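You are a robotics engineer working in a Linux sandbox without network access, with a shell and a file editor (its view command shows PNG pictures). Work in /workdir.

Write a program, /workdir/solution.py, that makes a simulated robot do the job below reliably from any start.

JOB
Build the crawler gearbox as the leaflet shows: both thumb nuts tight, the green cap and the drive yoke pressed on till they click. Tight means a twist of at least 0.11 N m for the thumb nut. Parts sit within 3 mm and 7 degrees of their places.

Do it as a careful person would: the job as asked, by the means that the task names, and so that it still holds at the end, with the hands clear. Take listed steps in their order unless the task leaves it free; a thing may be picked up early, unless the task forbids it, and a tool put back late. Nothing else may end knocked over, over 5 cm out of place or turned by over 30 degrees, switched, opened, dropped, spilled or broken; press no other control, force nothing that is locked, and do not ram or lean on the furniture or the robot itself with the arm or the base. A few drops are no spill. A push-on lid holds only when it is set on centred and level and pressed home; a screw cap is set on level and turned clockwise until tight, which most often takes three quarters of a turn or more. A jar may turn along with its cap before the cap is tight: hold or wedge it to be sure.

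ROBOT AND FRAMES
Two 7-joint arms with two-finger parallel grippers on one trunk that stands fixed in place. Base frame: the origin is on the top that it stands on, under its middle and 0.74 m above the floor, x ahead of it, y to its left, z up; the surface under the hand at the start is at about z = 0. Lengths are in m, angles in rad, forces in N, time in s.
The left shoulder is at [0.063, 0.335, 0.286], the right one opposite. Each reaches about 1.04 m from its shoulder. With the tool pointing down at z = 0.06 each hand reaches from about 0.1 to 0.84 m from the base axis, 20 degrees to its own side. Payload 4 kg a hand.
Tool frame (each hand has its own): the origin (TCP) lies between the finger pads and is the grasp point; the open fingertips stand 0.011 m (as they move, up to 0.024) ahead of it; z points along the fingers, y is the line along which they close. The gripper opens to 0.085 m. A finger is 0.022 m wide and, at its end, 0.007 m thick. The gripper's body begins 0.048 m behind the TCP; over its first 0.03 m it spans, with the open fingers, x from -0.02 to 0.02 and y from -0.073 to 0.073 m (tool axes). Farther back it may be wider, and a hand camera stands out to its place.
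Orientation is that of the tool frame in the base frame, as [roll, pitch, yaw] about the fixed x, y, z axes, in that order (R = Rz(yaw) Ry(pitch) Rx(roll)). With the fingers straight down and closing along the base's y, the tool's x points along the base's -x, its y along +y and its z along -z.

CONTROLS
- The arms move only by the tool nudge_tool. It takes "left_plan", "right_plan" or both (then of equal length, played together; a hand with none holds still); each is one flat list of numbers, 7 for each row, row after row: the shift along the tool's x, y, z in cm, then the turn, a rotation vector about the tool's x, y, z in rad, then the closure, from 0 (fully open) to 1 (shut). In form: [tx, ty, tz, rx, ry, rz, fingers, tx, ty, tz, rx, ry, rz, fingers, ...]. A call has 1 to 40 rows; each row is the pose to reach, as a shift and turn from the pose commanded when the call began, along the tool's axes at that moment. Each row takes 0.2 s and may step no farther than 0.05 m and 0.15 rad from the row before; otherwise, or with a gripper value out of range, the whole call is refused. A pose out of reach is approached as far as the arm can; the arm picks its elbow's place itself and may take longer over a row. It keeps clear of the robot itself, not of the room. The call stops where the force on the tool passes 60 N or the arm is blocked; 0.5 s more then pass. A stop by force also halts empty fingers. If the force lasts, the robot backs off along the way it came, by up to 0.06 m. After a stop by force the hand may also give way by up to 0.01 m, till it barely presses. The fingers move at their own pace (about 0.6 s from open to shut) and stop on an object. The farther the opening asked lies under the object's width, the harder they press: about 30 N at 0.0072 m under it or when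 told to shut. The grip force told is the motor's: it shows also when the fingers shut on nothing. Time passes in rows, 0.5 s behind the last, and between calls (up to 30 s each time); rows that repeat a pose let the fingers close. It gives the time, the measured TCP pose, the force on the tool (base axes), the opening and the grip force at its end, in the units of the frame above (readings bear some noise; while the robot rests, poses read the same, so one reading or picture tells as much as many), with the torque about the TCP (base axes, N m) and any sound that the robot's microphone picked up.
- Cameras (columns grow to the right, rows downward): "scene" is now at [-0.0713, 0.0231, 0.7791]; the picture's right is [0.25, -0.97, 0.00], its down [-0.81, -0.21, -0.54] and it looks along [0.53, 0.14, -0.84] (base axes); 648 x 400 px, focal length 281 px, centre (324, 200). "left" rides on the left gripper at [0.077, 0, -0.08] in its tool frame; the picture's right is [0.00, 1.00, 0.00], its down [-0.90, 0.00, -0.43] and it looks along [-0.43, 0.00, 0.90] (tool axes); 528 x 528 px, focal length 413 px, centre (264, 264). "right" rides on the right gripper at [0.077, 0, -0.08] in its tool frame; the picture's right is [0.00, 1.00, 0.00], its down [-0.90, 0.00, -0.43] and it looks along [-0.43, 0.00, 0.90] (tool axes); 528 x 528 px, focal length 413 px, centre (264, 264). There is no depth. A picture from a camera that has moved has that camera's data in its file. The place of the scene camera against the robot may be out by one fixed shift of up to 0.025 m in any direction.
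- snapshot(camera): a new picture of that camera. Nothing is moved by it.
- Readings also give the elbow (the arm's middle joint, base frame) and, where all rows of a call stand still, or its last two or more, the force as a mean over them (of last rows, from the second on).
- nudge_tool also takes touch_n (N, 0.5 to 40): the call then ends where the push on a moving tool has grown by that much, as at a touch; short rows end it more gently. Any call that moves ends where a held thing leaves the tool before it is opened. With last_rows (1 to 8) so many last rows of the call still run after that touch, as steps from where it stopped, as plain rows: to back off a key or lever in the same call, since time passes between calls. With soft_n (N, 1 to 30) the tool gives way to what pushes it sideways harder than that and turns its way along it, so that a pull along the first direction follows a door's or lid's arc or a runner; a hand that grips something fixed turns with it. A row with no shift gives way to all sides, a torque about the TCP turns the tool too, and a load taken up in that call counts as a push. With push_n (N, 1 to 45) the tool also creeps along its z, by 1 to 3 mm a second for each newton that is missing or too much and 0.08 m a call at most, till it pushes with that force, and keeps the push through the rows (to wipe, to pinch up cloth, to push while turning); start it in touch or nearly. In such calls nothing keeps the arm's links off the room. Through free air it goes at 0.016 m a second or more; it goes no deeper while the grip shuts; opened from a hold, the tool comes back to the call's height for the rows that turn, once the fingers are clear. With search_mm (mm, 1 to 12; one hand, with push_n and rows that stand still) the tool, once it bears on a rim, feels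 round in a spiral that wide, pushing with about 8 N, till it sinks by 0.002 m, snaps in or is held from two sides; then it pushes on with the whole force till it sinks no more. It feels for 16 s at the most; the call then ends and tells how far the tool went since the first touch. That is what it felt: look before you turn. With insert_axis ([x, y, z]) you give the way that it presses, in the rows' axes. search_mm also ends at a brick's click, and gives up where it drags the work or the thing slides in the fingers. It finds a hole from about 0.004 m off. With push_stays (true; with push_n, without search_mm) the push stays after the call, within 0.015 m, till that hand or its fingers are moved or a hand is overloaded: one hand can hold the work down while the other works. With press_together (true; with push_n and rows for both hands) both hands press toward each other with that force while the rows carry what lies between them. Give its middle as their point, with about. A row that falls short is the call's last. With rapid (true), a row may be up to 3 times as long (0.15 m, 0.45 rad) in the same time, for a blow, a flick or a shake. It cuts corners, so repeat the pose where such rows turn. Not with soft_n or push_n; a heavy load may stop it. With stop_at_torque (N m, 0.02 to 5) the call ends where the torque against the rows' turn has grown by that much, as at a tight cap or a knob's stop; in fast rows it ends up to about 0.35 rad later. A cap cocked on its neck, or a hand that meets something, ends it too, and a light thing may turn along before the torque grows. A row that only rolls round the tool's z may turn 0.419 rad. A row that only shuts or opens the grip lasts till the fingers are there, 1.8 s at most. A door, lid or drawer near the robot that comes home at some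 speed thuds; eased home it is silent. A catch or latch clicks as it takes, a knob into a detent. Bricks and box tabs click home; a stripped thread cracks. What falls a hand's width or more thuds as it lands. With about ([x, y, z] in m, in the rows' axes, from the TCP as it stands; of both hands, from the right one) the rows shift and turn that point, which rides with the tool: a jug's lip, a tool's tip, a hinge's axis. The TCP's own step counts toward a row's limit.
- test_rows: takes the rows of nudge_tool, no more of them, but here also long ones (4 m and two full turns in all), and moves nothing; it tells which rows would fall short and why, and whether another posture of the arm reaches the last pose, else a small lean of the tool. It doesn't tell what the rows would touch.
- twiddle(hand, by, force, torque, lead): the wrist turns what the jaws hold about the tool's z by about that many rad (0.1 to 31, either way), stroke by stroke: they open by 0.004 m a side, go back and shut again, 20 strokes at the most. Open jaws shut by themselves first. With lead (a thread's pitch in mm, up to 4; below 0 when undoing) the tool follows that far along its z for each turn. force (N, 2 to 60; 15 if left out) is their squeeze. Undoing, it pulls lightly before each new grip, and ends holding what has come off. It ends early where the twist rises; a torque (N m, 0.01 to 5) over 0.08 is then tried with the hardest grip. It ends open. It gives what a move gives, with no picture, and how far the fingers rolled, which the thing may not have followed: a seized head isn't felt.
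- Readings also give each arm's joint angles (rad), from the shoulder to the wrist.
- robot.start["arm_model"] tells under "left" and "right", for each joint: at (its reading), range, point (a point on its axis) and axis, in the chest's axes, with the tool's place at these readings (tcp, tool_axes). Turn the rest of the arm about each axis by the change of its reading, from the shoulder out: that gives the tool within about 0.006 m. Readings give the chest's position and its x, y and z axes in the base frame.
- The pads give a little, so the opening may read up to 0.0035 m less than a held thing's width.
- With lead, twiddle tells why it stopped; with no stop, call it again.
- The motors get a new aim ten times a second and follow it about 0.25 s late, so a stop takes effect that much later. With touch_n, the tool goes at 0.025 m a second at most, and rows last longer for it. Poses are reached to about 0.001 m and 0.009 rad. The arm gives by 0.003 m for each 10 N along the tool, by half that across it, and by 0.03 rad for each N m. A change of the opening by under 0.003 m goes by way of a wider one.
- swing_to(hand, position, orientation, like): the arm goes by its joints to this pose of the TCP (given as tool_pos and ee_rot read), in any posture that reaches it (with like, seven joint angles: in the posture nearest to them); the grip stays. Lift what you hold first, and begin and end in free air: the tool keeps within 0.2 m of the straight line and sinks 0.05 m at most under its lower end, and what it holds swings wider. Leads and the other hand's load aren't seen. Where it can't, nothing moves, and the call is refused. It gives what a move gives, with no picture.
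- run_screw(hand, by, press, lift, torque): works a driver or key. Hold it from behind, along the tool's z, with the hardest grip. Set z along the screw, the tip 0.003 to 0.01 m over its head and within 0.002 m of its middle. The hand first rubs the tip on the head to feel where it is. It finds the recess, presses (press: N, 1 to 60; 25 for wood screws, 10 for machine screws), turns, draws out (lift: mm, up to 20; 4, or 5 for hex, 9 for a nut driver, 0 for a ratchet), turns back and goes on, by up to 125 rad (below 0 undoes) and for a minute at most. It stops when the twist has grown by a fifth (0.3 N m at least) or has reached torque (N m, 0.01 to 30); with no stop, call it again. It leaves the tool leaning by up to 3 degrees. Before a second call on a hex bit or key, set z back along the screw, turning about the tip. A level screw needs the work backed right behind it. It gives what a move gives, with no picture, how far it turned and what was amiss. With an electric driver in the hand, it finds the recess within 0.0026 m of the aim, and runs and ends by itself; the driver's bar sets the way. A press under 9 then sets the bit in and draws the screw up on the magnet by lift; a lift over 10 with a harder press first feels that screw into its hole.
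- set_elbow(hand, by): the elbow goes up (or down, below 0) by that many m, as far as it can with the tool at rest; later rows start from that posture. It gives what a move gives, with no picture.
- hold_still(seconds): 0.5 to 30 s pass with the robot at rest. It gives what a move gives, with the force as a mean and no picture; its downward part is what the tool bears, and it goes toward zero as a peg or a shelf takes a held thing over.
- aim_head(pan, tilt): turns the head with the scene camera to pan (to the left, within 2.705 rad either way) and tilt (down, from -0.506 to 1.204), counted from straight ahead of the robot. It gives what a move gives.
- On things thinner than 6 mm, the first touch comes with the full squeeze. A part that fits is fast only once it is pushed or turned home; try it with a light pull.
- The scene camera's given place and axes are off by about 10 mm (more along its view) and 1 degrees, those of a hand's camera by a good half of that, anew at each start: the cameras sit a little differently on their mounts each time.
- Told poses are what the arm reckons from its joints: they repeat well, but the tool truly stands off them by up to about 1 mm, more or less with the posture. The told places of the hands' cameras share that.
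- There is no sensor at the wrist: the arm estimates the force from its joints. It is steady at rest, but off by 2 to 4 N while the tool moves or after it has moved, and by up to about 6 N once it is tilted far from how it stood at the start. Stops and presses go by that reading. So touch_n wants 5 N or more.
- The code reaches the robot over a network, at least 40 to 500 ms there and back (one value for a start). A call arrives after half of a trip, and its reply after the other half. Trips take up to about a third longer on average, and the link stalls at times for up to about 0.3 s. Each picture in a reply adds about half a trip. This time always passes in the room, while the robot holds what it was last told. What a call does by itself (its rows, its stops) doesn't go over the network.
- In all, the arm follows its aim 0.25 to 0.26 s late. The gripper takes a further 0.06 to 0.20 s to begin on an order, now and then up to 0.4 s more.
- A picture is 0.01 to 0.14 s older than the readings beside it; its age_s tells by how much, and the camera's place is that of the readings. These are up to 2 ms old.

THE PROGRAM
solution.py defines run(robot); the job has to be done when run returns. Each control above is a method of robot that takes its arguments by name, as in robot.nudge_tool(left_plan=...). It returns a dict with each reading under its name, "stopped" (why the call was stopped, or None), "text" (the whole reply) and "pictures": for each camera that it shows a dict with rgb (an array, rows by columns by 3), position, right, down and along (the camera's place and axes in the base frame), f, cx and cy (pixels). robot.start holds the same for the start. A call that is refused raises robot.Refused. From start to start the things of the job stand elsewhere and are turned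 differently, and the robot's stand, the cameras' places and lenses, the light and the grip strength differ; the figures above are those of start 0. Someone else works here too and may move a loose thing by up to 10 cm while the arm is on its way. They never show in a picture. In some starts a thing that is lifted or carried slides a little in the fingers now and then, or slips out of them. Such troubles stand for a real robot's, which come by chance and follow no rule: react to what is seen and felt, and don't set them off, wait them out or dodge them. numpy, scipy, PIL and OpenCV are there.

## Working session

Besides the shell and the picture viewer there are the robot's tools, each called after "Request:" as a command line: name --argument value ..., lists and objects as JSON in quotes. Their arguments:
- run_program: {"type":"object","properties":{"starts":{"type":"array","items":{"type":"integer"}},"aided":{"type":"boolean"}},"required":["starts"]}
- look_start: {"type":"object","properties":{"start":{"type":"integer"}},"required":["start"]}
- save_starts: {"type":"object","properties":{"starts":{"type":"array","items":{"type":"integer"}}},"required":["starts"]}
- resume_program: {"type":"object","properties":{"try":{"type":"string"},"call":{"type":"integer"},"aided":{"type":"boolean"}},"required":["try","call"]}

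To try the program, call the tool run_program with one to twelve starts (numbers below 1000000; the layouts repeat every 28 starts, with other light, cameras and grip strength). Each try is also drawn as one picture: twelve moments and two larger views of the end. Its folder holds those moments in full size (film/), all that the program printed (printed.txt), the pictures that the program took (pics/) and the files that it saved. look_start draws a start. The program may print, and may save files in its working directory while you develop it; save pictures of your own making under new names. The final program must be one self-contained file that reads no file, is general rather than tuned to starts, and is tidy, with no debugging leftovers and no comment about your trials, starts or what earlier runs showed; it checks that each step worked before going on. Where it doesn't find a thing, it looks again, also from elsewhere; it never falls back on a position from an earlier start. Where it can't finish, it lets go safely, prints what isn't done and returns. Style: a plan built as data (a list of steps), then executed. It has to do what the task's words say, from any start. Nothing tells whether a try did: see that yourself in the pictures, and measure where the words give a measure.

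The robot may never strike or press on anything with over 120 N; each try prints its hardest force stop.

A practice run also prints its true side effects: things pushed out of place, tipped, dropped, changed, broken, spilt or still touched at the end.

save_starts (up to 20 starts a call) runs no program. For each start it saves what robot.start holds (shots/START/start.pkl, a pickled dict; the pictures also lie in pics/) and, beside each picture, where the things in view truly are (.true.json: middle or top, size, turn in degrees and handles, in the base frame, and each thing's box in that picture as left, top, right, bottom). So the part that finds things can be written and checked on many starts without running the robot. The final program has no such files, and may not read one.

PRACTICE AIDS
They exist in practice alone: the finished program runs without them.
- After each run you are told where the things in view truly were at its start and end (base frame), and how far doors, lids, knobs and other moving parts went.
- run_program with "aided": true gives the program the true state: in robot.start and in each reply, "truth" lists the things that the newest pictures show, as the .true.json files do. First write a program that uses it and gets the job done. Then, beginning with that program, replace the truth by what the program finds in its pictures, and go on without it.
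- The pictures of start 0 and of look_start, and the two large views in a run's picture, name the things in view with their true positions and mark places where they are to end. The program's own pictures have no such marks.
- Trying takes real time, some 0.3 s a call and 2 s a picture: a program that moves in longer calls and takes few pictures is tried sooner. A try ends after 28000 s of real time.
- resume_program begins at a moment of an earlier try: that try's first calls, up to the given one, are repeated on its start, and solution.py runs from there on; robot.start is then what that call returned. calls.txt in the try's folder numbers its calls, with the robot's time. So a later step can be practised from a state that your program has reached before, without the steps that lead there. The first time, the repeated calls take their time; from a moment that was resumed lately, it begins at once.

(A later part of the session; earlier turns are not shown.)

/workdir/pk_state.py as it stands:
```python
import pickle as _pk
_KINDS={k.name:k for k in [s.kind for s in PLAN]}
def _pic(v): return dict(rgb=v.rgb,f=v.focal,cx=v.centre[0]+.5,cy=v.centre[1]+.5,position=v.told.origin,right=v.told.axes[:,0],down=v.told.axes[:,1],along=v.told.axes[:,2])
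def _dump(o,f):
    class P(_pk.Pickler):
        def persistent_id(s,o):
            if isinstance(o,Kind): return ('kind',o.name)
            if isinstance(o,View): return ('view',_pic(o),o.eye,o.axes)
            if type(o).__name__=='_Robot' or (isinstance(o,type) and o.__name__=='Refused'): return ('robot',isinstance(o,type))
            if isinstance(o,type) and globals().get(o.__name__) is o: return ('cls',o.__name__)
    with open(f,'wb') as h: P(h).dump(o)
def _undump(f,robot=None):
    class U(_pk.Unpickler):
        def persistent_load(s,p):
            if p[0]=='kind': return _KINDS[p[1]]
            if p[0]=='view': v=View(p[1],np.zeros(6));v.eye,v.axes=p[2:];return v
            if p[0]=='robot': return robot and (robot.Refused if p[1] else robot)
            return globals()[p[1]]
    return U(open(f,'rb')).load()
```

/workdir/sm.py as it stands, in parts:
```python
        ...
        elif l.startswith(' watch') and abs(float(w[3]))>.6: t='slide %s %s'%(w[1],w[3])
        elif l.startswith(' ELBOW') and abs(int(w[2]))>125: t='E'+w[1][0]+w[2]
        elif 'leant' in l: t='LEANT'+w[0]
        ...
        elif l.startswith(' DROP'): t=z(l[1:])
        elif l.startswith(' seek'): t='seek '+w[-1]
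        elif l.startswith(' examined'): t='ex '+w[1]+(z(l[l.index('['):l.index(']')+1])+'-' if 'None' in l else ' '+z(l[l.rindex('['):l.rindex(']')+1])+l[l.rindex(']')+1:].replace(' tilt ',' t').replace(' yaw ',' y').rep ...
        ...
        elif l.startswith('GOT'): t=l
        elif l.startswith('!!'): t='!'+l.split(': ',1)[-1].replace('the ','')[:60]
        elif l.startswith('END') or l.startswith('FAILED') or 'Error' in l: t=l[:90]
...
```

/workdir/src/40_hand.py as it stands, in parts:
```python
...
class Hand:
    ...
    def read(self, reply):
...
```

```bash
cd /workdir; python3 - <<'EOF'
s=open('sm.py').read()
s=s.replace("        if t:\n","        if t and out and (t+';'==out[-1] or t.startswith(('El3','put')) and 0): t=None\n        if t:\n").replace("t='!'+l.split(': ',1)[-1].replace('the ','')[:60]","t='!'+l.split(': ',1)[-1].replace('the ','').replace('there is ','').replace('fingers ','')[:40]")
s=s.replace("elif l.startswith(' ELBOW') and abs(int(w[2]))>125:","elif l.startswith(' ELBOW') and 125<abs(int(w[2])) and 'E' in __import__('os').environ:").replace("elif l.startswith(' seek'): t='seek '+w[-1]","elif l.startswith(' seek'): t='seek'")
open('sm.py','w').write(s)
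EOF
W=3300 python3 sm.py 028_start57 028_start58 028_start64
```

```text
== 028_start57 
  0: DROP green cap [155 -123 35]; seek; ex v34[158 -119 12]-; ex v41 [213 -205 7] t3.14 y0.40 a1; A R h1.45 l0.45 t-1.57 s12 #354; put [214 -191 28] h1.45 l0.45; seek; ex v46 [213 -205 7] t3.14 y0.60 a1; A R h0.86 l0.45 t-1.57 s12 #400; put [102 187 22] h-2.80 l-1.12; seek; ex v51 [83 180 8] t1.57 y-2.80 a1; A R h-2.80 l0.45 t-1.57 s12 #454; put [38 186 22] h-2.80 l-1.12; A R h-0.18 l0.25 t0.00 s12 #470; put [153 195 27] h-0.18 l0.25; GOT green cap v56; put [155 194 28] h1.57 l0.00; 
  1: DROP drive yoke [221 -69 35]; seek; ex v64 [195 -53 8] t1.57 y-0.24 a1; put [206 -58 28] h-2.86 l0.00; seek; ex v69 [199 -60 8] t1.57 y-2.85 a1; A L h-2.85 l0.45 t-1.57 s12 #652; put [234 -189 22] h-2.85 l-1.12; GOT drive yoke v72; put [215 -195 27] h-1.54 l0.00; 
  2: DROP thumb nut [248 -67 37]; seek; ex v80 [246 -61 8] t0.00 y0.00 a0; GOT thumb nut v83; put [245 -60 30] h1.57 l0.00; 
  3: DROP output shaft [332 134 36]; seek; ex v91 [360 95 4] t1.57 y1.64 a1; SWEPT [360 95 4] call 876; !no room to take output shaft; seek; ex v96 [356 95 4] t1.57 y1.68 a1; SWEPT [356 215 4] right call 917; !no room to take output shaft; seek; ex v101 [356 95 4] t1.57 y1.66 a1; SWEPT [356 95 4] right call 952; !no room to take output shaft; seek; ex v106 [356 95 4] t1.57 y1.66 a1; SWEPT [356 95 4] right call 987; !no room to take output shaft; seek; ex v111 [357 95 4] t1.57 y1.67 a1; SWEPT [357 95 4] right call 1020; !no room to take output shaft; seek; ex v116 [356 95 4] t1.57 y1.67 a1; SWEPT [356 95 4] right call 1055; !no room to take output shaft; seek; ex v121 [357 96 4] t1.57 y1.67 a1; SWEPT [357 96 4] right call 1090; !no room to take output shaft; seek; ex v126 [357 95 4] t1.57 y1.67 a1; SWEPT [357 95 4]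 right call 1125; !no room to take output shaft; seek; ex v131 [356 95 4] t1.57 y1.66 a1; SWEPT [356 95 4] right call 1160; !no room to take output shaft; seek; ex v136 [356 95 4] t1.57 y1.66 a1; SWEPT [356 95 4] right call 1195; !no room to take output shaft; seek; ex v141 [356 95 4] t1.57 y1.67 a1; SWEPT [356 95 4] right call 1230; !no room to take output shaft; seek; ex v146 [356 95 4] t1.57 y1.68 a1; SWEPT [356 95 4] right call 1265; !no room to take output shaft; FAILED output shaft; 
  4: DROP long shaft [175 84 38]; seek; ex v154 [209 27 4] t1.57 y-1.06 a1; A R h-1.06 l0.45 t-1.57 s6 #1343; !touched something beside long shaft; seek; ex v159 [209 27 4] t1.57 y-1.06 a1; A L h-1.06 l0.45 t-1.57 s6 #1386; !touched something beside long shaft; seek; ex v164 [208 28 4] t1.57 y2.09 a1; A R h-1.05 l0.45 t-1.57 s6 #1443; put [229 276 63] h1.57 l-1.12; GOT long shaft v167; put [230 300 72] h1.58 l0.00; 
  5: DROP bearing [403 -25 38]; seek; ex v175[403 -23 12]-; A R h0.26 l0.25 t0.00 s12 #1648; put [198 239 27] h0.26 l0.25; GOT bearing v188; put [200 239 27] h1.57 l0.00; 
  6: DROP thumb nut [363 -174 36]; seek; ex v196[365 -170 12]-; ex v203 [384 -144 8] t3.14 y-0.20 a1; A R h1.63 l0.45 t-1.57 s12 #1847; put [384 -138 27] h1.63 l0.45; seek; ex v208 [385 -143 8] t3.14 y0.05 a1; A R h1.10 l0.45 t-1.57 s12 #1899; put [388 -137 27] h1.10 l0.45; seek; ex v213 [385 -143 8] t3.14 y0.00 a1; A R h2.09 l0.45 t-1.57 s12 #1951; put [382 -137 27] h2.09 l0.45; seek; ex v218 [387 -142 8] t3.14 y0.50 a1; A R h2.59 l0.45 t-1.57 s12 #2003; put [382 -139 27] h2.59 l0.45; seek; ex v2
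== 028_start58 
  0: DROP output shaft [351 97 36]; seek; ex v34 [335 139 4] t1.57 y1.94 a1; A R h1.94 l0.45 t-1.57 s12 #270; put [346 155 54] h1.41 l-1.12; GOT output shaft v37; put [350 180 62] h1.67 l0.00; 
  1: A L h0.79 l0.25 t0.00 s12 #316; !touched something beside drive yoke; seek; ex v42[122 -275 12]-; A R h0.79 l0.65 t0.00 s12 #582; put [191 -208 28] h0.26 l0.65; DROP drive yoke [369 -82 34]; seek; ex v68 [361 -62 8] t1.57 y1.86 a1; put [399 -169 28] h2.38 l0.00; seek; ex v73 [396 -165 8] t1.57 y2.41 a1; A L h2.41 l0.45 t-1.57 s12 #749; !did not close on drive yoke; seek; ex v78 [323 -208 8] t1.57 y0.75 a1; A L h-2.13 l0.45 t-1.57 s12 #825; put [400 -192 22] h-1.08 l-1.12; GOT drive yoke v81; put [380 -195 27] h1.54 l0.00; 
  2: DROP green cap [361 -97 35]; seek; ex v89 [347 -107 8] t1.57 y2.23 a1; A R h0.40 l0.00 t0.00 s12 END aside5 #969; put [392 -144 29] h2.49 l0.00; seek; ex v94 [401 -148 7] t0.00 y-0.00 a0; loc v96 0.51/0.39; GOT green cap v97; put [394 -150 28] h-2.36 l0.00; 
  3: DROP long shaft [176 148 38]; seek; ex v105 [167 99 4] t1.57 y-1.74 a1; put [170 152 19] h0.09 l0.00; seek; ex v110 [172 152 4] t1.57 y1.42 a1; A L h-1.72 l0.45 t-1.57 s12 #1183; put [149 -183 63] h2.99 l-1.12; GOT long shaft v113; put [170 -209 72] h-1.46 l0.00; 
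  4: DROP thumb nut [175 236 37]; seek; ex v121 [177 248 8] t3.14 y-0.05 a1; A R h-0.05 l0.45 t-1.57 s12 #1310; !did not close on thumb nut; seek; ex v126 [178 251 11] t1.57 y-0.47 a1; A R h-0.47 l0.45 t-1.57 s12 #1356; !did not close on thumb nut; seek; ex v131 [178 251 11] t1.57 y1.05 a1; A L h0.79 l0.65 t-1.57 s12 #1402; put [185 260 27] h0.79 l0.65; seek; ex v136 [175 251 11] t1.57 y1.05 a1; A R h0.52 l0.45 t-1.57 s12 #1490; put [244 269 21] h1.57 l-1.12; seek; ex v141 [242 285 8] t3.14 y0.10 a1; A R h-0.69 l0.45 t-1.57 s12 #1542; put [368 300 18] h0.89 l-1.12; seek; ex v146 [379 305 8] t3.14 y0.40 a1; A R h-2.74 l0.45 t-1.57 s12 #1596; put [373 302 27] h-2.74 l0.45; seek; ex v151 [379 304 8] t3.14 y-0.10 a1; A R h-1.41 l0.45 t-1.57 s12 #1643; put [395 303 18] h0.69 l-1.12; seek; ex v156 [407 315 8] t3.14 y-0.22 a1; A R h-2.58 l0.45 t-1.57 s12 #1702; put [113 210 18] h-3.10 l-1.12; seek; ex v161 [101 210 8] t3.14 y0.00 a1; A R h0.26 l0.45 t-1.57 s12 #1753; !right hand did not get there: out of rea; FAILED thumb nut; !right hand did not get there: out of rea; END zoo call 1802; put [61 212 18] h-0.12 l-1.12;
== 028_start64 
  0: DROP thumb nut [287 -234 37]; seek; ex v34[291 -230 12]-; ex v41 [369 -208 12] t3.14 y0.35 a1; A R h1.66 l0.65 t-1.57 s12 #359; put [202 181 21] h-3.05 l-0.92; seek; ex v46 [186 179 8] t3.14 y-0.20 a1; A R h0.32 l0.45 t-1.57 s12 #412; put [361 221 18] h1.37 l-1.12; seek; ex v51 [365 242 11] t1.57 y1.36 a1; A L h1.36 l0.45 t-1.57 s12 #460; put [170 -168 18] h2.93 l-1.12; GOT thumb nut v54; put [155 -165 30] h-1.53 l0.00; 
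  1: DROP green cap [212 -129 35]; seek; ex v62 [213 -134 7] t0.00 y0.08 a0; GOT green cap v65; put [215 -150 28] h-1.49 l0.00; 
  2: DROP long shaft [328 54 37]; seek; ex v73 [337 -1 4] t1.57 y-1.51 a1; A R h-1.51 l0.45 t-1.57 s12 #696; put [252 199 64] h2.68 l-1.12; GOT long shaft v76; put [230 210 72] h1.64 l0.00; 
  3: DROP output shaft [350 -70 35]; seek; ex v84 [358 -29 4] t1.57 y2.01 a1; A R h1.75 l0.45 t-1.57 s6 #807; !touched something beside output shaft; seek; ex v89 [358 -29 4] t1.57 y2.01 a1; A L h1.75 l0.45 t-1.57 s6 #852; !did not close on output shaft; seek; ex v94 [367 -35 4] t1.57 y2.20 a1; A R h2.46 l0.45 t-1.57 s6 #920; !did not close on output shaft; seek; ex v99 [363 -53 4] t1.57 y1.57 a1; A R h0.27 l0.00 t0.00 s12 END aside-5 #962; put [360 -151 21] h0.27 l0.00; seek; ex v104 [362 -149 4] t1.57 y1.57 a1; A R h1.57 l0.45 t-1.57 s12 #1021; put [364 200 54] h1.57 l-1.12; GOT output shaft v107; put [365 225 62] h-1.57 l0.00; 
  4: A L h-0.79 l0.25 t0.00 s12 #1074; put [169 -74 27] h-0.79 l0.25; DROP drive yoke [415 -2 34]; seek; ex v117[411 -7 12]-; ex v124 [455 -32 8] t1.57 y-0.07 a1; put [412 -185 29] h-1.11 l0.00; seek; ex v129 [411 -181 8] t1.57 y-1.10 a1; A R h2.04 l0.45 t-1.57 s12 #1301; put [406 -171 28] h2.04 l0.45; seek; ex v134 [410 -181 8] t1.57 y2.02 a1; A L h-1.12 l-1.00 t1.57 s12 #1359; put [385 -178 28] h-2.17 l0.57; GOT drive yoke v137; put [395 -165 27] h-1.65 l0.00; 
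  5: DROP idler gear [292 -166 45]; seek; ex v145 [302 -193 7] t0.00 y0.00 a0; GOT idler gear v148; put [305 -194 25] h-1.57 l0.00; 
  6: DROP short shaft [267 176 36]; seek; ex v156[274 162 12]-; ex v163 [330 234 2] t1.57 y2.46 a1; A R h-0.69 l0.45 t-1.57 s12 #1662; put [178 171 25] h1.93 l-1.12; GOT short shaft v166; put [185 164 51] h1.67 l0.00; 
  7: DROP small gear [194 -45 37]; seek; ex v174 [197 -58 7] t0.00 y0.00 a0; GOT small gear v177; put [185 -45 26] h1.57 l0.00; END zoo call 1794;
```

```bash
cd /workdir; W=3000 python3 sm.py 028_start65 028_start66;  W=6000 python3 sm.py 028_start57 | tail -c 1200
```

```text
== 028_start65 
  0: DROP output shaft [313 80 34]; seek; ex v34 [301 114 4] t1.57 y1.91 a1; A R h1.91 l0.45 t-1.57 s12 #267; put [160 199 53] h-0.18 l-1.12; GOT output shaft v37; put [185 195 62] h1.64 l0.00; 
  1: DROP long shaft [411 -130 39]; seek; ex v45 [368 -89 4] t1.57 y-0.75 a1; A R h2.39 l0.45 t-1.57 s12 #375; put [299 216 63] h1.34 l-1.12; GOT long shaft v48; put [305 240 72] h1.61 l0.00; 
  2: DROP green cap [312 143 35]; seek; ex v56[312 139 12]-; ex v63 [266 188 7] t0.00 y0.15 a0; GOT green cap v66; put [260 194 28] h1.46 l0.00; 
  3: A R h-2.88 l0.25 t0.00 s12 #592; put [184 119 27] h-2.88 l0.25; DROP thumb nut [274 121 36]; seek; ex v76[276 125 12]-; ex v83 [231 125 8] t0.00 y0.40 a0; loc v85 0.23/0.33; GOT thumb nut v86; put [230 120 30] h1.45 l0.00; 
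  4: DROP drive yoke [284 114 34]; seek; ex v94 [268 109 8] t1.57 y-3.05 a1; A R h2.97 l0.45 t-1.57 s12 #847; put [376 220 22] h1.40 l-1.12; GOT drive yoke v97; put [380 240 27] h-1.49 l0.00; 
  5: DROP bearing [211 197 38]; seek; ex v105[213 195 12]-; ex v112 [186 214 3] t0.00 y0.00 a0; GOT bearing v115; put [200 239 27] h1.57 l0.00; 
  6: A L h0.79 l0.25 t0.00 s12 #1072; put [213 -286 25] h0.79 l0.25; A L h-1.57 l0.00 t0.00 s12 aside-5 #1101; put [217 -280 22] h-2.09 l0.00; DROP spur gear [343 82 50]; seek; ex v127 [340 92 8] t0.18 y-0.00 a1; A R h2.36 l0.00 t-0.13 s12 aside5 #1196; put [302 137 23] h2.36 l-0.13; GOT spur gear v130; put [305 134 23] h1.57 l0.00; 
  7: DROP idler gear [133 49 45]; seek; ex v138 [116 6 7] t0.00 y0.00 a0; A R h0.52 l0.25 t0.00 s12 #1294; put [122 43 26] h0.52 l0.25; GOT idler gear v143; put [125 60 25] h1.05 l0.00; 
  8: DROP short shaft [120 9 33]; seek; ex v151 [166 8 4] t1.57 y-2.26 a1; A L h-2.26 l0.45 t-1.57 s12 #1401; put [356 -202 43] h-1.21 l-1.12; GOT short shaft v154; put [365 -225 51] h1.67 l0.00; 
  9: !thumb nut is not seen clearly; seek; ex v161 [229 122 8] t0.00 y-0.40 a0; loc v163 0.27/0.34; DROP thumb nut [233 151 38]; seek; ex v169[228 152 12]-; ex v176 [193 162 8] t3.14 y0.20 a1; A R h-0.85 l0.45 t-1.57 s12 #1641; put [197 157 27] h-0.85 l0.45; seek; ex v181 [192 162 8] t3.14 y-0.30 a1; A L h-1.87 l0.45 t-1.57 s12 #1691; put [190 155 27] h-1.87 l0.45; seek; ex v186 [192 162 8] t3.14 y0.50 a1; A L h-0.81 l0.45 t-1.57 s12 #1763; put [196 157 27] h-0.81 l0.45; seek; ex v191 [192 162 8] t3.14 y0.25 a1; A R h-2.11 l0.45 t-1.57 s12 #1835; put [189 156 27] h-2.11 l0.45; seek; ex v196 [192 162 8] t3.14 y0.40 a1; A R h-1.69 l0.45 t-1.57 s12 #1883; !out of right hand's reach; A R h2.49 l-1.00 t1.57 s12 #1892; !it found no way there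; nothing moved; !right hand did not get there: out of rea; !it found no way there; nothing moved; !right hand did not get there: out of rea; !it found no way there; nothing moved; FAILED thumb nut; !it found no way there; nothing moved; !right hand did not get there: out of rea; !it found no way there; nothing moved; !right hand did not get there: out of rea; !it found no way there; nothing moved; !right hand did not get there: 
== 028_start66 
  0: DROP long shaft [184 -192 36]; seek; ex v34 [163 -139 9] t1.42 y2.00 a1; A R h1.74 l0.65 t-1.42 s12 #272; put [351 79 67] h-0.36 l-0.77; GOT long shaft v37; put [365 74 72] h1.52 l0.00; 
  1: DROP drive yoke [119 0 36]; seek; ex v45 [114 -0 12] t0.00 y-0.40 a0; A R h-0.40 l0.25 t0.00 s12 #384; put [139 90 27] h-0.40 l0.25; GOT drive yoke v50; put [140 90 27] h1.61 l0.00; 
  2: A R h-0.26 l0.65 t0.00 s12 #433; put [190 -211 27] h-0.26 l0.65; DROP green cap [127 198 36]; seek; LEANT#506; LEANT#507; LEANT#508; ex v60[127 193 12]-; ex v67 [118 237 7] t3.14 y0.20 a1; A R h-0.06 l0.45 t-1.57 s12 #625; !did not close on green cap; seek; ex v70[118 237 12]-; ex v77 [143 193 7] t3.14 y-0.10 a1; A R h0.42 l0.45 t-1.57 s12 #736; put [335 190 22] h0.95 l-1.12; seek; ex v82 [345 206 8] t1.57 y0.97 a1; A L h0.97 l0.45 t-1.57 s12 #789; put [446 -207 22] h-1.12 l-1.12; GOT green cap v85; put [365 -239 28] h1.50 l0.00; 
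  3: DROP output shaft [213 -110 36]; seek; ex v93 [198 -37 4] t1.57 y0.56 a1; A R h0.56 l0.45 t-1.57 s12 #930; put [194 166 54] h-3.10 l-1.12; GOT output shaft v96; put [170 164 62] h1.61 l0.00; 
  4: DROP thumb nut [232 109 37]; seek; ex v104[232 114 12]-; ex v111 [209 161 8] t3.14 y0.15 a1; A R h0.41 l0.45 t-1.57 s12 #1106; put [308 194 18] h0.93 l-1.12; seek; ex v116 [316 204 11] t1.57 y1.25 a1; A L h1.25 l0.45 t-1.57 s12 #1158; put [320 214 27] h1.25 l0.45; seek; ex v121 [315 207 11] t1.57 y-1.12 a1; A R h-0.86 l0.45 t-1.57 s12 #1249; !did not close on thumb nut; seek; ex v126 [303 220 11] t1.57 y0.72 a1; A L h0.72 l0.45 t-1.57 s12 #1295; put [311 227 27] h0.72 l0.45; seek; ex v131 [301 223 11] t1.57 y0.71 a1; A L h0.19 l0.45 t-1.57 s12 #1385; put [311 226 27] h0.19 l0.45; seek; ex v136 [300 224 11] t1.57 y0.79 a1; A R h0.26 l0.45 t-1.57 s12 #1465; LOST [299 225 125]; <thud |>; !right hand did not get there: stopped in; seek; ex v141[289 240 12]-; ex v148 [169 264 11] t1.57 y-0.47 a1; A R h-1.00 l0.65 t-1.57 s12 #1591; put [245 210 21] h-3.09 l-0.92; seek; ex v153 [230 210 8] t3.14 y0.00 a1; A R h0.00 l0.45 t-1.57 s12 #1653; put [340 193 18] h1.05 l-1.12; seek; ex v158 [352 210 11] t1.57 y1.00 a1; A L h1.00 l0.45 t-1.57 s12 #1707; put [358 218 27] h1.00 l0.45; seek; ex v163 [352 210 11] t1.57 y0.97 a1; A L h0.45 l0.45 t-1.57 s12 #1797; put [361 216 27] h0.45 l0.45; seek; ex v168 [352 211 11] t1.57 y1.05 a1; A L h1.57 l0.45 t-1.57 s12 #1880; LEANT#1902; LEANT#1903; !touched something beside thumb nut; seek; ex v173 [353 211 11] t1.57 y0.95 a1; A L h0.95 l0.45 t-1.57 s12 #1962; put [359 219 27] h0.95 l0.45; FAILED thumb nut; END zoo call 1997;
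05 a1; A R h1.10 l0.45 t-1.57 s12 #1899; put [388 -137 27] h1.10 l0.45; seek; ex v213 [385 -143 8] t3.14 y0.00 a1; A R h2.09 l0.45 t-1.57 s12 #1951; put [382 -137 27] h2.09 l0.45; seek; ex v218 [387 -142 8] t3.14 y0.50 a1; A R h2.59 l0.45 t-1.57 s12 #2003; put [382 -139 27] h2.59 l0.45; seek; ex v223 [387 -141 8] t3.14 y0.20 a1; A R h0.46 l0.45 t-1.57 s12 #2055; put [393 -138 27] h0.46 l0.45; seek; ex v228 [387 -141 8] t3.14 y0.02 a1; A R h-1.28 l0.45 t-1.57 s12 #2108; put [389 -148 27] h-1.28 l0.45; seek; ex v233 [388 -141 8] t3.14 y0.27 a1; A R h-1.82 l0.45 t-1.57 s12 #2166; put [386 -148 27] h-1.82 l0.45; seek; ex v238 [389 -141 8] t3.14 y0.10 a1; A L h-2.52 l0.45 t-1.57 s12 #2227; put [383 -145 27] h-2.52 l0.45; seek; ex v243 [388 -141 8] t3.14 y-0.05 a1; A L h-2.93 l0.45 t-1.57 s12 #2296; put [381 -142 27] h-2.93 l0.45; seek; ex v248 [388 -140 8] t3.14 y0.20 a1; A L h2.82 l0.45 t-1.57 s12 #2366; put [382 -138 27] h2.82 l0.45; seek; ex v253 [388 -139 8] t3.14 y0.00 a1; A R h-0.52 l0.45 t-1.57 s12 #2436; put [394 -142 27] h-0.52 l0.45; seek; ex v258 [389 -138 8] t3.14 y0.20 a1; A L h0.46 l0.45 t-1.57 s12 #2490; put [395 -135 27] h0.46 l0.45; FAILED thumb nut; END zoo call 2517;
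```

```bash
cd /workdir
for s in 59 69 65; do grep -n -B5 -m1 "no way there" runs/028_start$s/log.txt | sed 's/  */ /g' | cut -c1-200; done; grep -h -B1 -A1 leant runs/028_start66/log.txt | sed 's/  */ /g'| cut -c1-260 | head -12; for x in "59 606,625" "69 460,470" "65 1884,1900"; do set -- $x; sed -n "$2p" runs/028_start$1/calls.txt | cut -c1-60 | tr '\n' ';' | sed 's/  */ /g'; echo; done; head -3 runs/028_start59/calls.txt | cut -c1-200
```

```text
39- foot [-160.8 -135.5 3.9] left 3.7
40- set_down [142.6 185.8 26.1] head -2.82 lean 0.00
41- seek long shaft [122.8 179.3 3.8] v60
42- examined v65 [122.8 179.3 12. ] [122.8 179.8 4. ] tilt 1.57 yaw -2.83 astray 1
43- approach long shaft [154.1 190.1 4. ] right head -2.83 lean 0.45 turn -1.57 slack 12 call 610
44:!! long shaft: it found no way there; nothing moved
23- foot [ 126.8 -177. 4.1] left 4.3
24- set_down [ -16.9 -188.8 27.5] head -2.87 lean 0.65
25- seek long shaft [ 17.8 -178.8 4.1] v39
26- examined v44 [ 24.2 -172.3 12. ] [ 17.2 -176.7 4. ] tilt 1.57 yaw 0.25 astray 1
27- approach long shaft [ 49.2 -168.5 4. ] left head 3.13 lean 0.45 turn -1.57 slack 12 call 445
28:!! long shaft: it found no way there; nothing moved
243- #1898 set_elbow {'by': 0.2} t3092 [203.6 154.9 124. ] F [2.2, 0.8, -0.9] M [0.01, 0.4, 0.05] w36.4 right hand out of reach, approached as far as the arm can: row 1
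244- ELBOW right 181 [191.9 173.1 149.6] h-0.12 l0.57 [ 386.1 -151.2 483.1] [ 340. -136.2 533. ]
245- #1908 set_elbow {'by': 0.2} t3113 [191.2 173.2 150.6] F [0.9, 0.1, -0.7] M [-0.12, 0.22, -0.19] w23.1 right hand out of reach, approached as far as the arm can: row 1
246- ELBOW right 207 [ 19.1 193.3 149.9] h-0.13 l0.57 [335.1 -91.1 496.9] [279.8 -91.9 554. ]
247- #1910 set_elbow {'by': 0.2} t3117 [ 19.1 193.5 150.1] F [1.6, 1.4, -1.0] M [-0.25, 0.4, 0.01] w23.1 right hand out of reach, approached as far as the arm can: row 1
248:!! thumb nut: it found no way there; nothing moved
 ELBOW left 390 #506 nudge_tool [220. 169.1 341.5] [0.792, -0.192, 0.005, 1.915, 0.003, 1.431, 0.784]
 #506 nudge_tool {} t840 [220. 169.1 341.5] F [0.1, -1.7, -1.9] M [0.28, -0.02, -0.01] w26.0 the left upper arm leant on something, up to 28 N
 ELBOW left 391 #507 nudge_tool [221.3 167.8 396.3] [0.789, -0.192, 0.003, 1.742, 0.003, 1.611, 0.787]
 #507 nudge_tool {} t841 [221.3 167.8 396.3] F [1.4, -2.1, -0.6] M [0.28, 0.13, 0.12] w26.0 the left upper arm leant on something, up to 40 N | hardest press of base, trunk or arm so far: 40 N
 #508 swing_to {} t845 [500.4 330.2 600.1] F [0.1, -2.8, -0.7] M [0.05, 0.04, 0.33] w26.0 the left upper arm leant on something, up to 37 N | hardest press of base, trunk or arm so far: 40 N
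 #509 nudge_tool {} t847 [ 500. -329.9 599.8] F [-1.2, -0.7, 0.4] M [0.04, -0.07, -0.06] w85.3 hardest press of base, trunk or arm so far: 40 N
--
 #1901 nudge_tool {} t3370 [354.8 222.2 57.5] F [0.7, -3.0, -0.3] M [0.01, 0.09, -0.12] w35.6 hardest press of base, trunk or arm so far: 40 N
 #1902 nudge_tool {'touch_n': 6.0} t3373 [357.4 221.2 52.1] F [0.9, -0.5, -1.0] M [-0.39, 0.23, -0.07] w35.6 the left upper arm leant on something, up to 65 N | hardest press of base, trunk or arm so far: 64 N | stopped in row 5: the arm was blocked (upper arm
 #1903 nudge_tool {'touch_n': 6.0} t3378 [360. 220.1 30.9] F [0.6, -0.7, -1.1] M [-0.42, 0.12, -0.06] w35.6 the left upper arm leant on something, up to 61 N | hardest press of base, trunk or arm so far: 64 N | stopped in row 18: the arm was blocked (upper arm
!! thumb nut: the fingers touched something beside the thumb nut
606 1094.4 s nudge_tool;607 1095.9 s nudge_tool;608 1098.4 s swing_to;609 1099.8 s nudge_tool;610 1100.1 s snapshot;611 1102.9 s nudge_tool;612 1105.0 s nudge_tool;613 1106.6 s swing_to;614 1108.4 s nudge_tool;615 1111.1 s nudge_tool;616 1113.0 s nudge_tool;617 1114.6 s nudge_tool;618 1116.5 s nudge_tool;619 1119.7 s nudge_tool;620 1122.8 s nudge_tool;621 1124.8 s nudge_tool;622 1126.8 s nudge_tool;623 1128.7 s nudge_tool;624 1130.6 s nudge_tool;625 1132.5 s nudge_tool;
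460 656.0 s nudge_tool;461 656.8 s nudge_tool;462 660.5 s swing_to;463 663.2 s nudge_tool;464 666.0 s nudge_tool;465 668.7 s nudge_tool;466 671.1 s nudge_tool;467 672.3 s nudge_tool;468 673.7 s nudge_tool;469 676.5 s nudge_tool;470 679.4 s nudge_tool;
1884 3053.7 s nudge_tool;1885 3056.6 s nudge_tool;1886 3059.5 s nudge_tool;1887 3062.3 s nudge_tool;1888 3065.2 s nudge_tool;1889 3066.7 s nudge_tool;1890 3068.6 s set_elbow;1891 3070.5 s nudge_tool;1892 3071.8 s nudge_tool;1893 3073.6 s nudge_tool;1894 3074.5 s nudge_tool;1895 3083.5 s swing_to;1896 3086.4 s nudge_tool;1897 3089.3 s nudge_tool;1898 3092.2 s set_elbow;1899 3093.5 s nudge_tool;1900 3095.0 s nudge_tool;
1 1.8 s nudge_tool
2 9.5 s swing_to
3 11.0 s nudge_tool
```

```bash
cd /workdir; ls; wc -l src/*; cat build.sh
```

```text
ba.py
ba2.py
ba3.py
base0.py
base1.py
build.sh
col.py
crop.py
dev_tail.py
dims.py
dims2.py
exv.py
find1.py
lg.sh
lib0.py
lint.py
mock.py
montage.py
old
ortho.py
pics
pk.py
pk_state.py
pool.py
runs
shots
sm.py
solution.py
src
start0
sub.py
t10.py
t11.py
t12.py
t13.py
t14.py
t15.py
t16.py
t17.py
t18.py
t19.py
t2.py
t20.py
t21.py
t22.py
t23.py
t24.py
t25.py
t26.py
t27.py
t28.py
t29.py
t3.py
t30.py
t31.py
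t32.py
t33.py
t34.py
t35.py
t36.py
t37.py
t38.py
t39.py
t4.py
t40.py
t5.py
t6.py
t7.py
t8.py
t9.py
t_feat.py
t_find.py
t_map.py
vhead.py
  119 src/00_head.py
  207 src/10_parts.py
  182 src/20_vision.py
  181 src/25_find.py
  171 src/27_strays.py
  112 src/30_table.py
  278 src/40_hand.py
  153 src/45_bench.py
  495 src/50_job.py
    8 src/90_run.py
 1906 total
#!/bin/bash
# build.sh [dev LAST [DROP-expr(i,step) [SEED [RESUME [extra code]]]]]
cd /workdir; cat src/*.py > solution.py
if [ "$1" = dev ]; then echo "LAST=${2:-20};DROP=lambda i,step:${3:-0};SEED=${4:-0};RESUME='$5';$6" >> solution.py; cat pk_state.py dev_tail.py >> solution.py; fi
python3 -c "import ast;ast.parse(open('solution.py').read())"; python3 -m pyflakes solution.py 2>/dev/null | head
```

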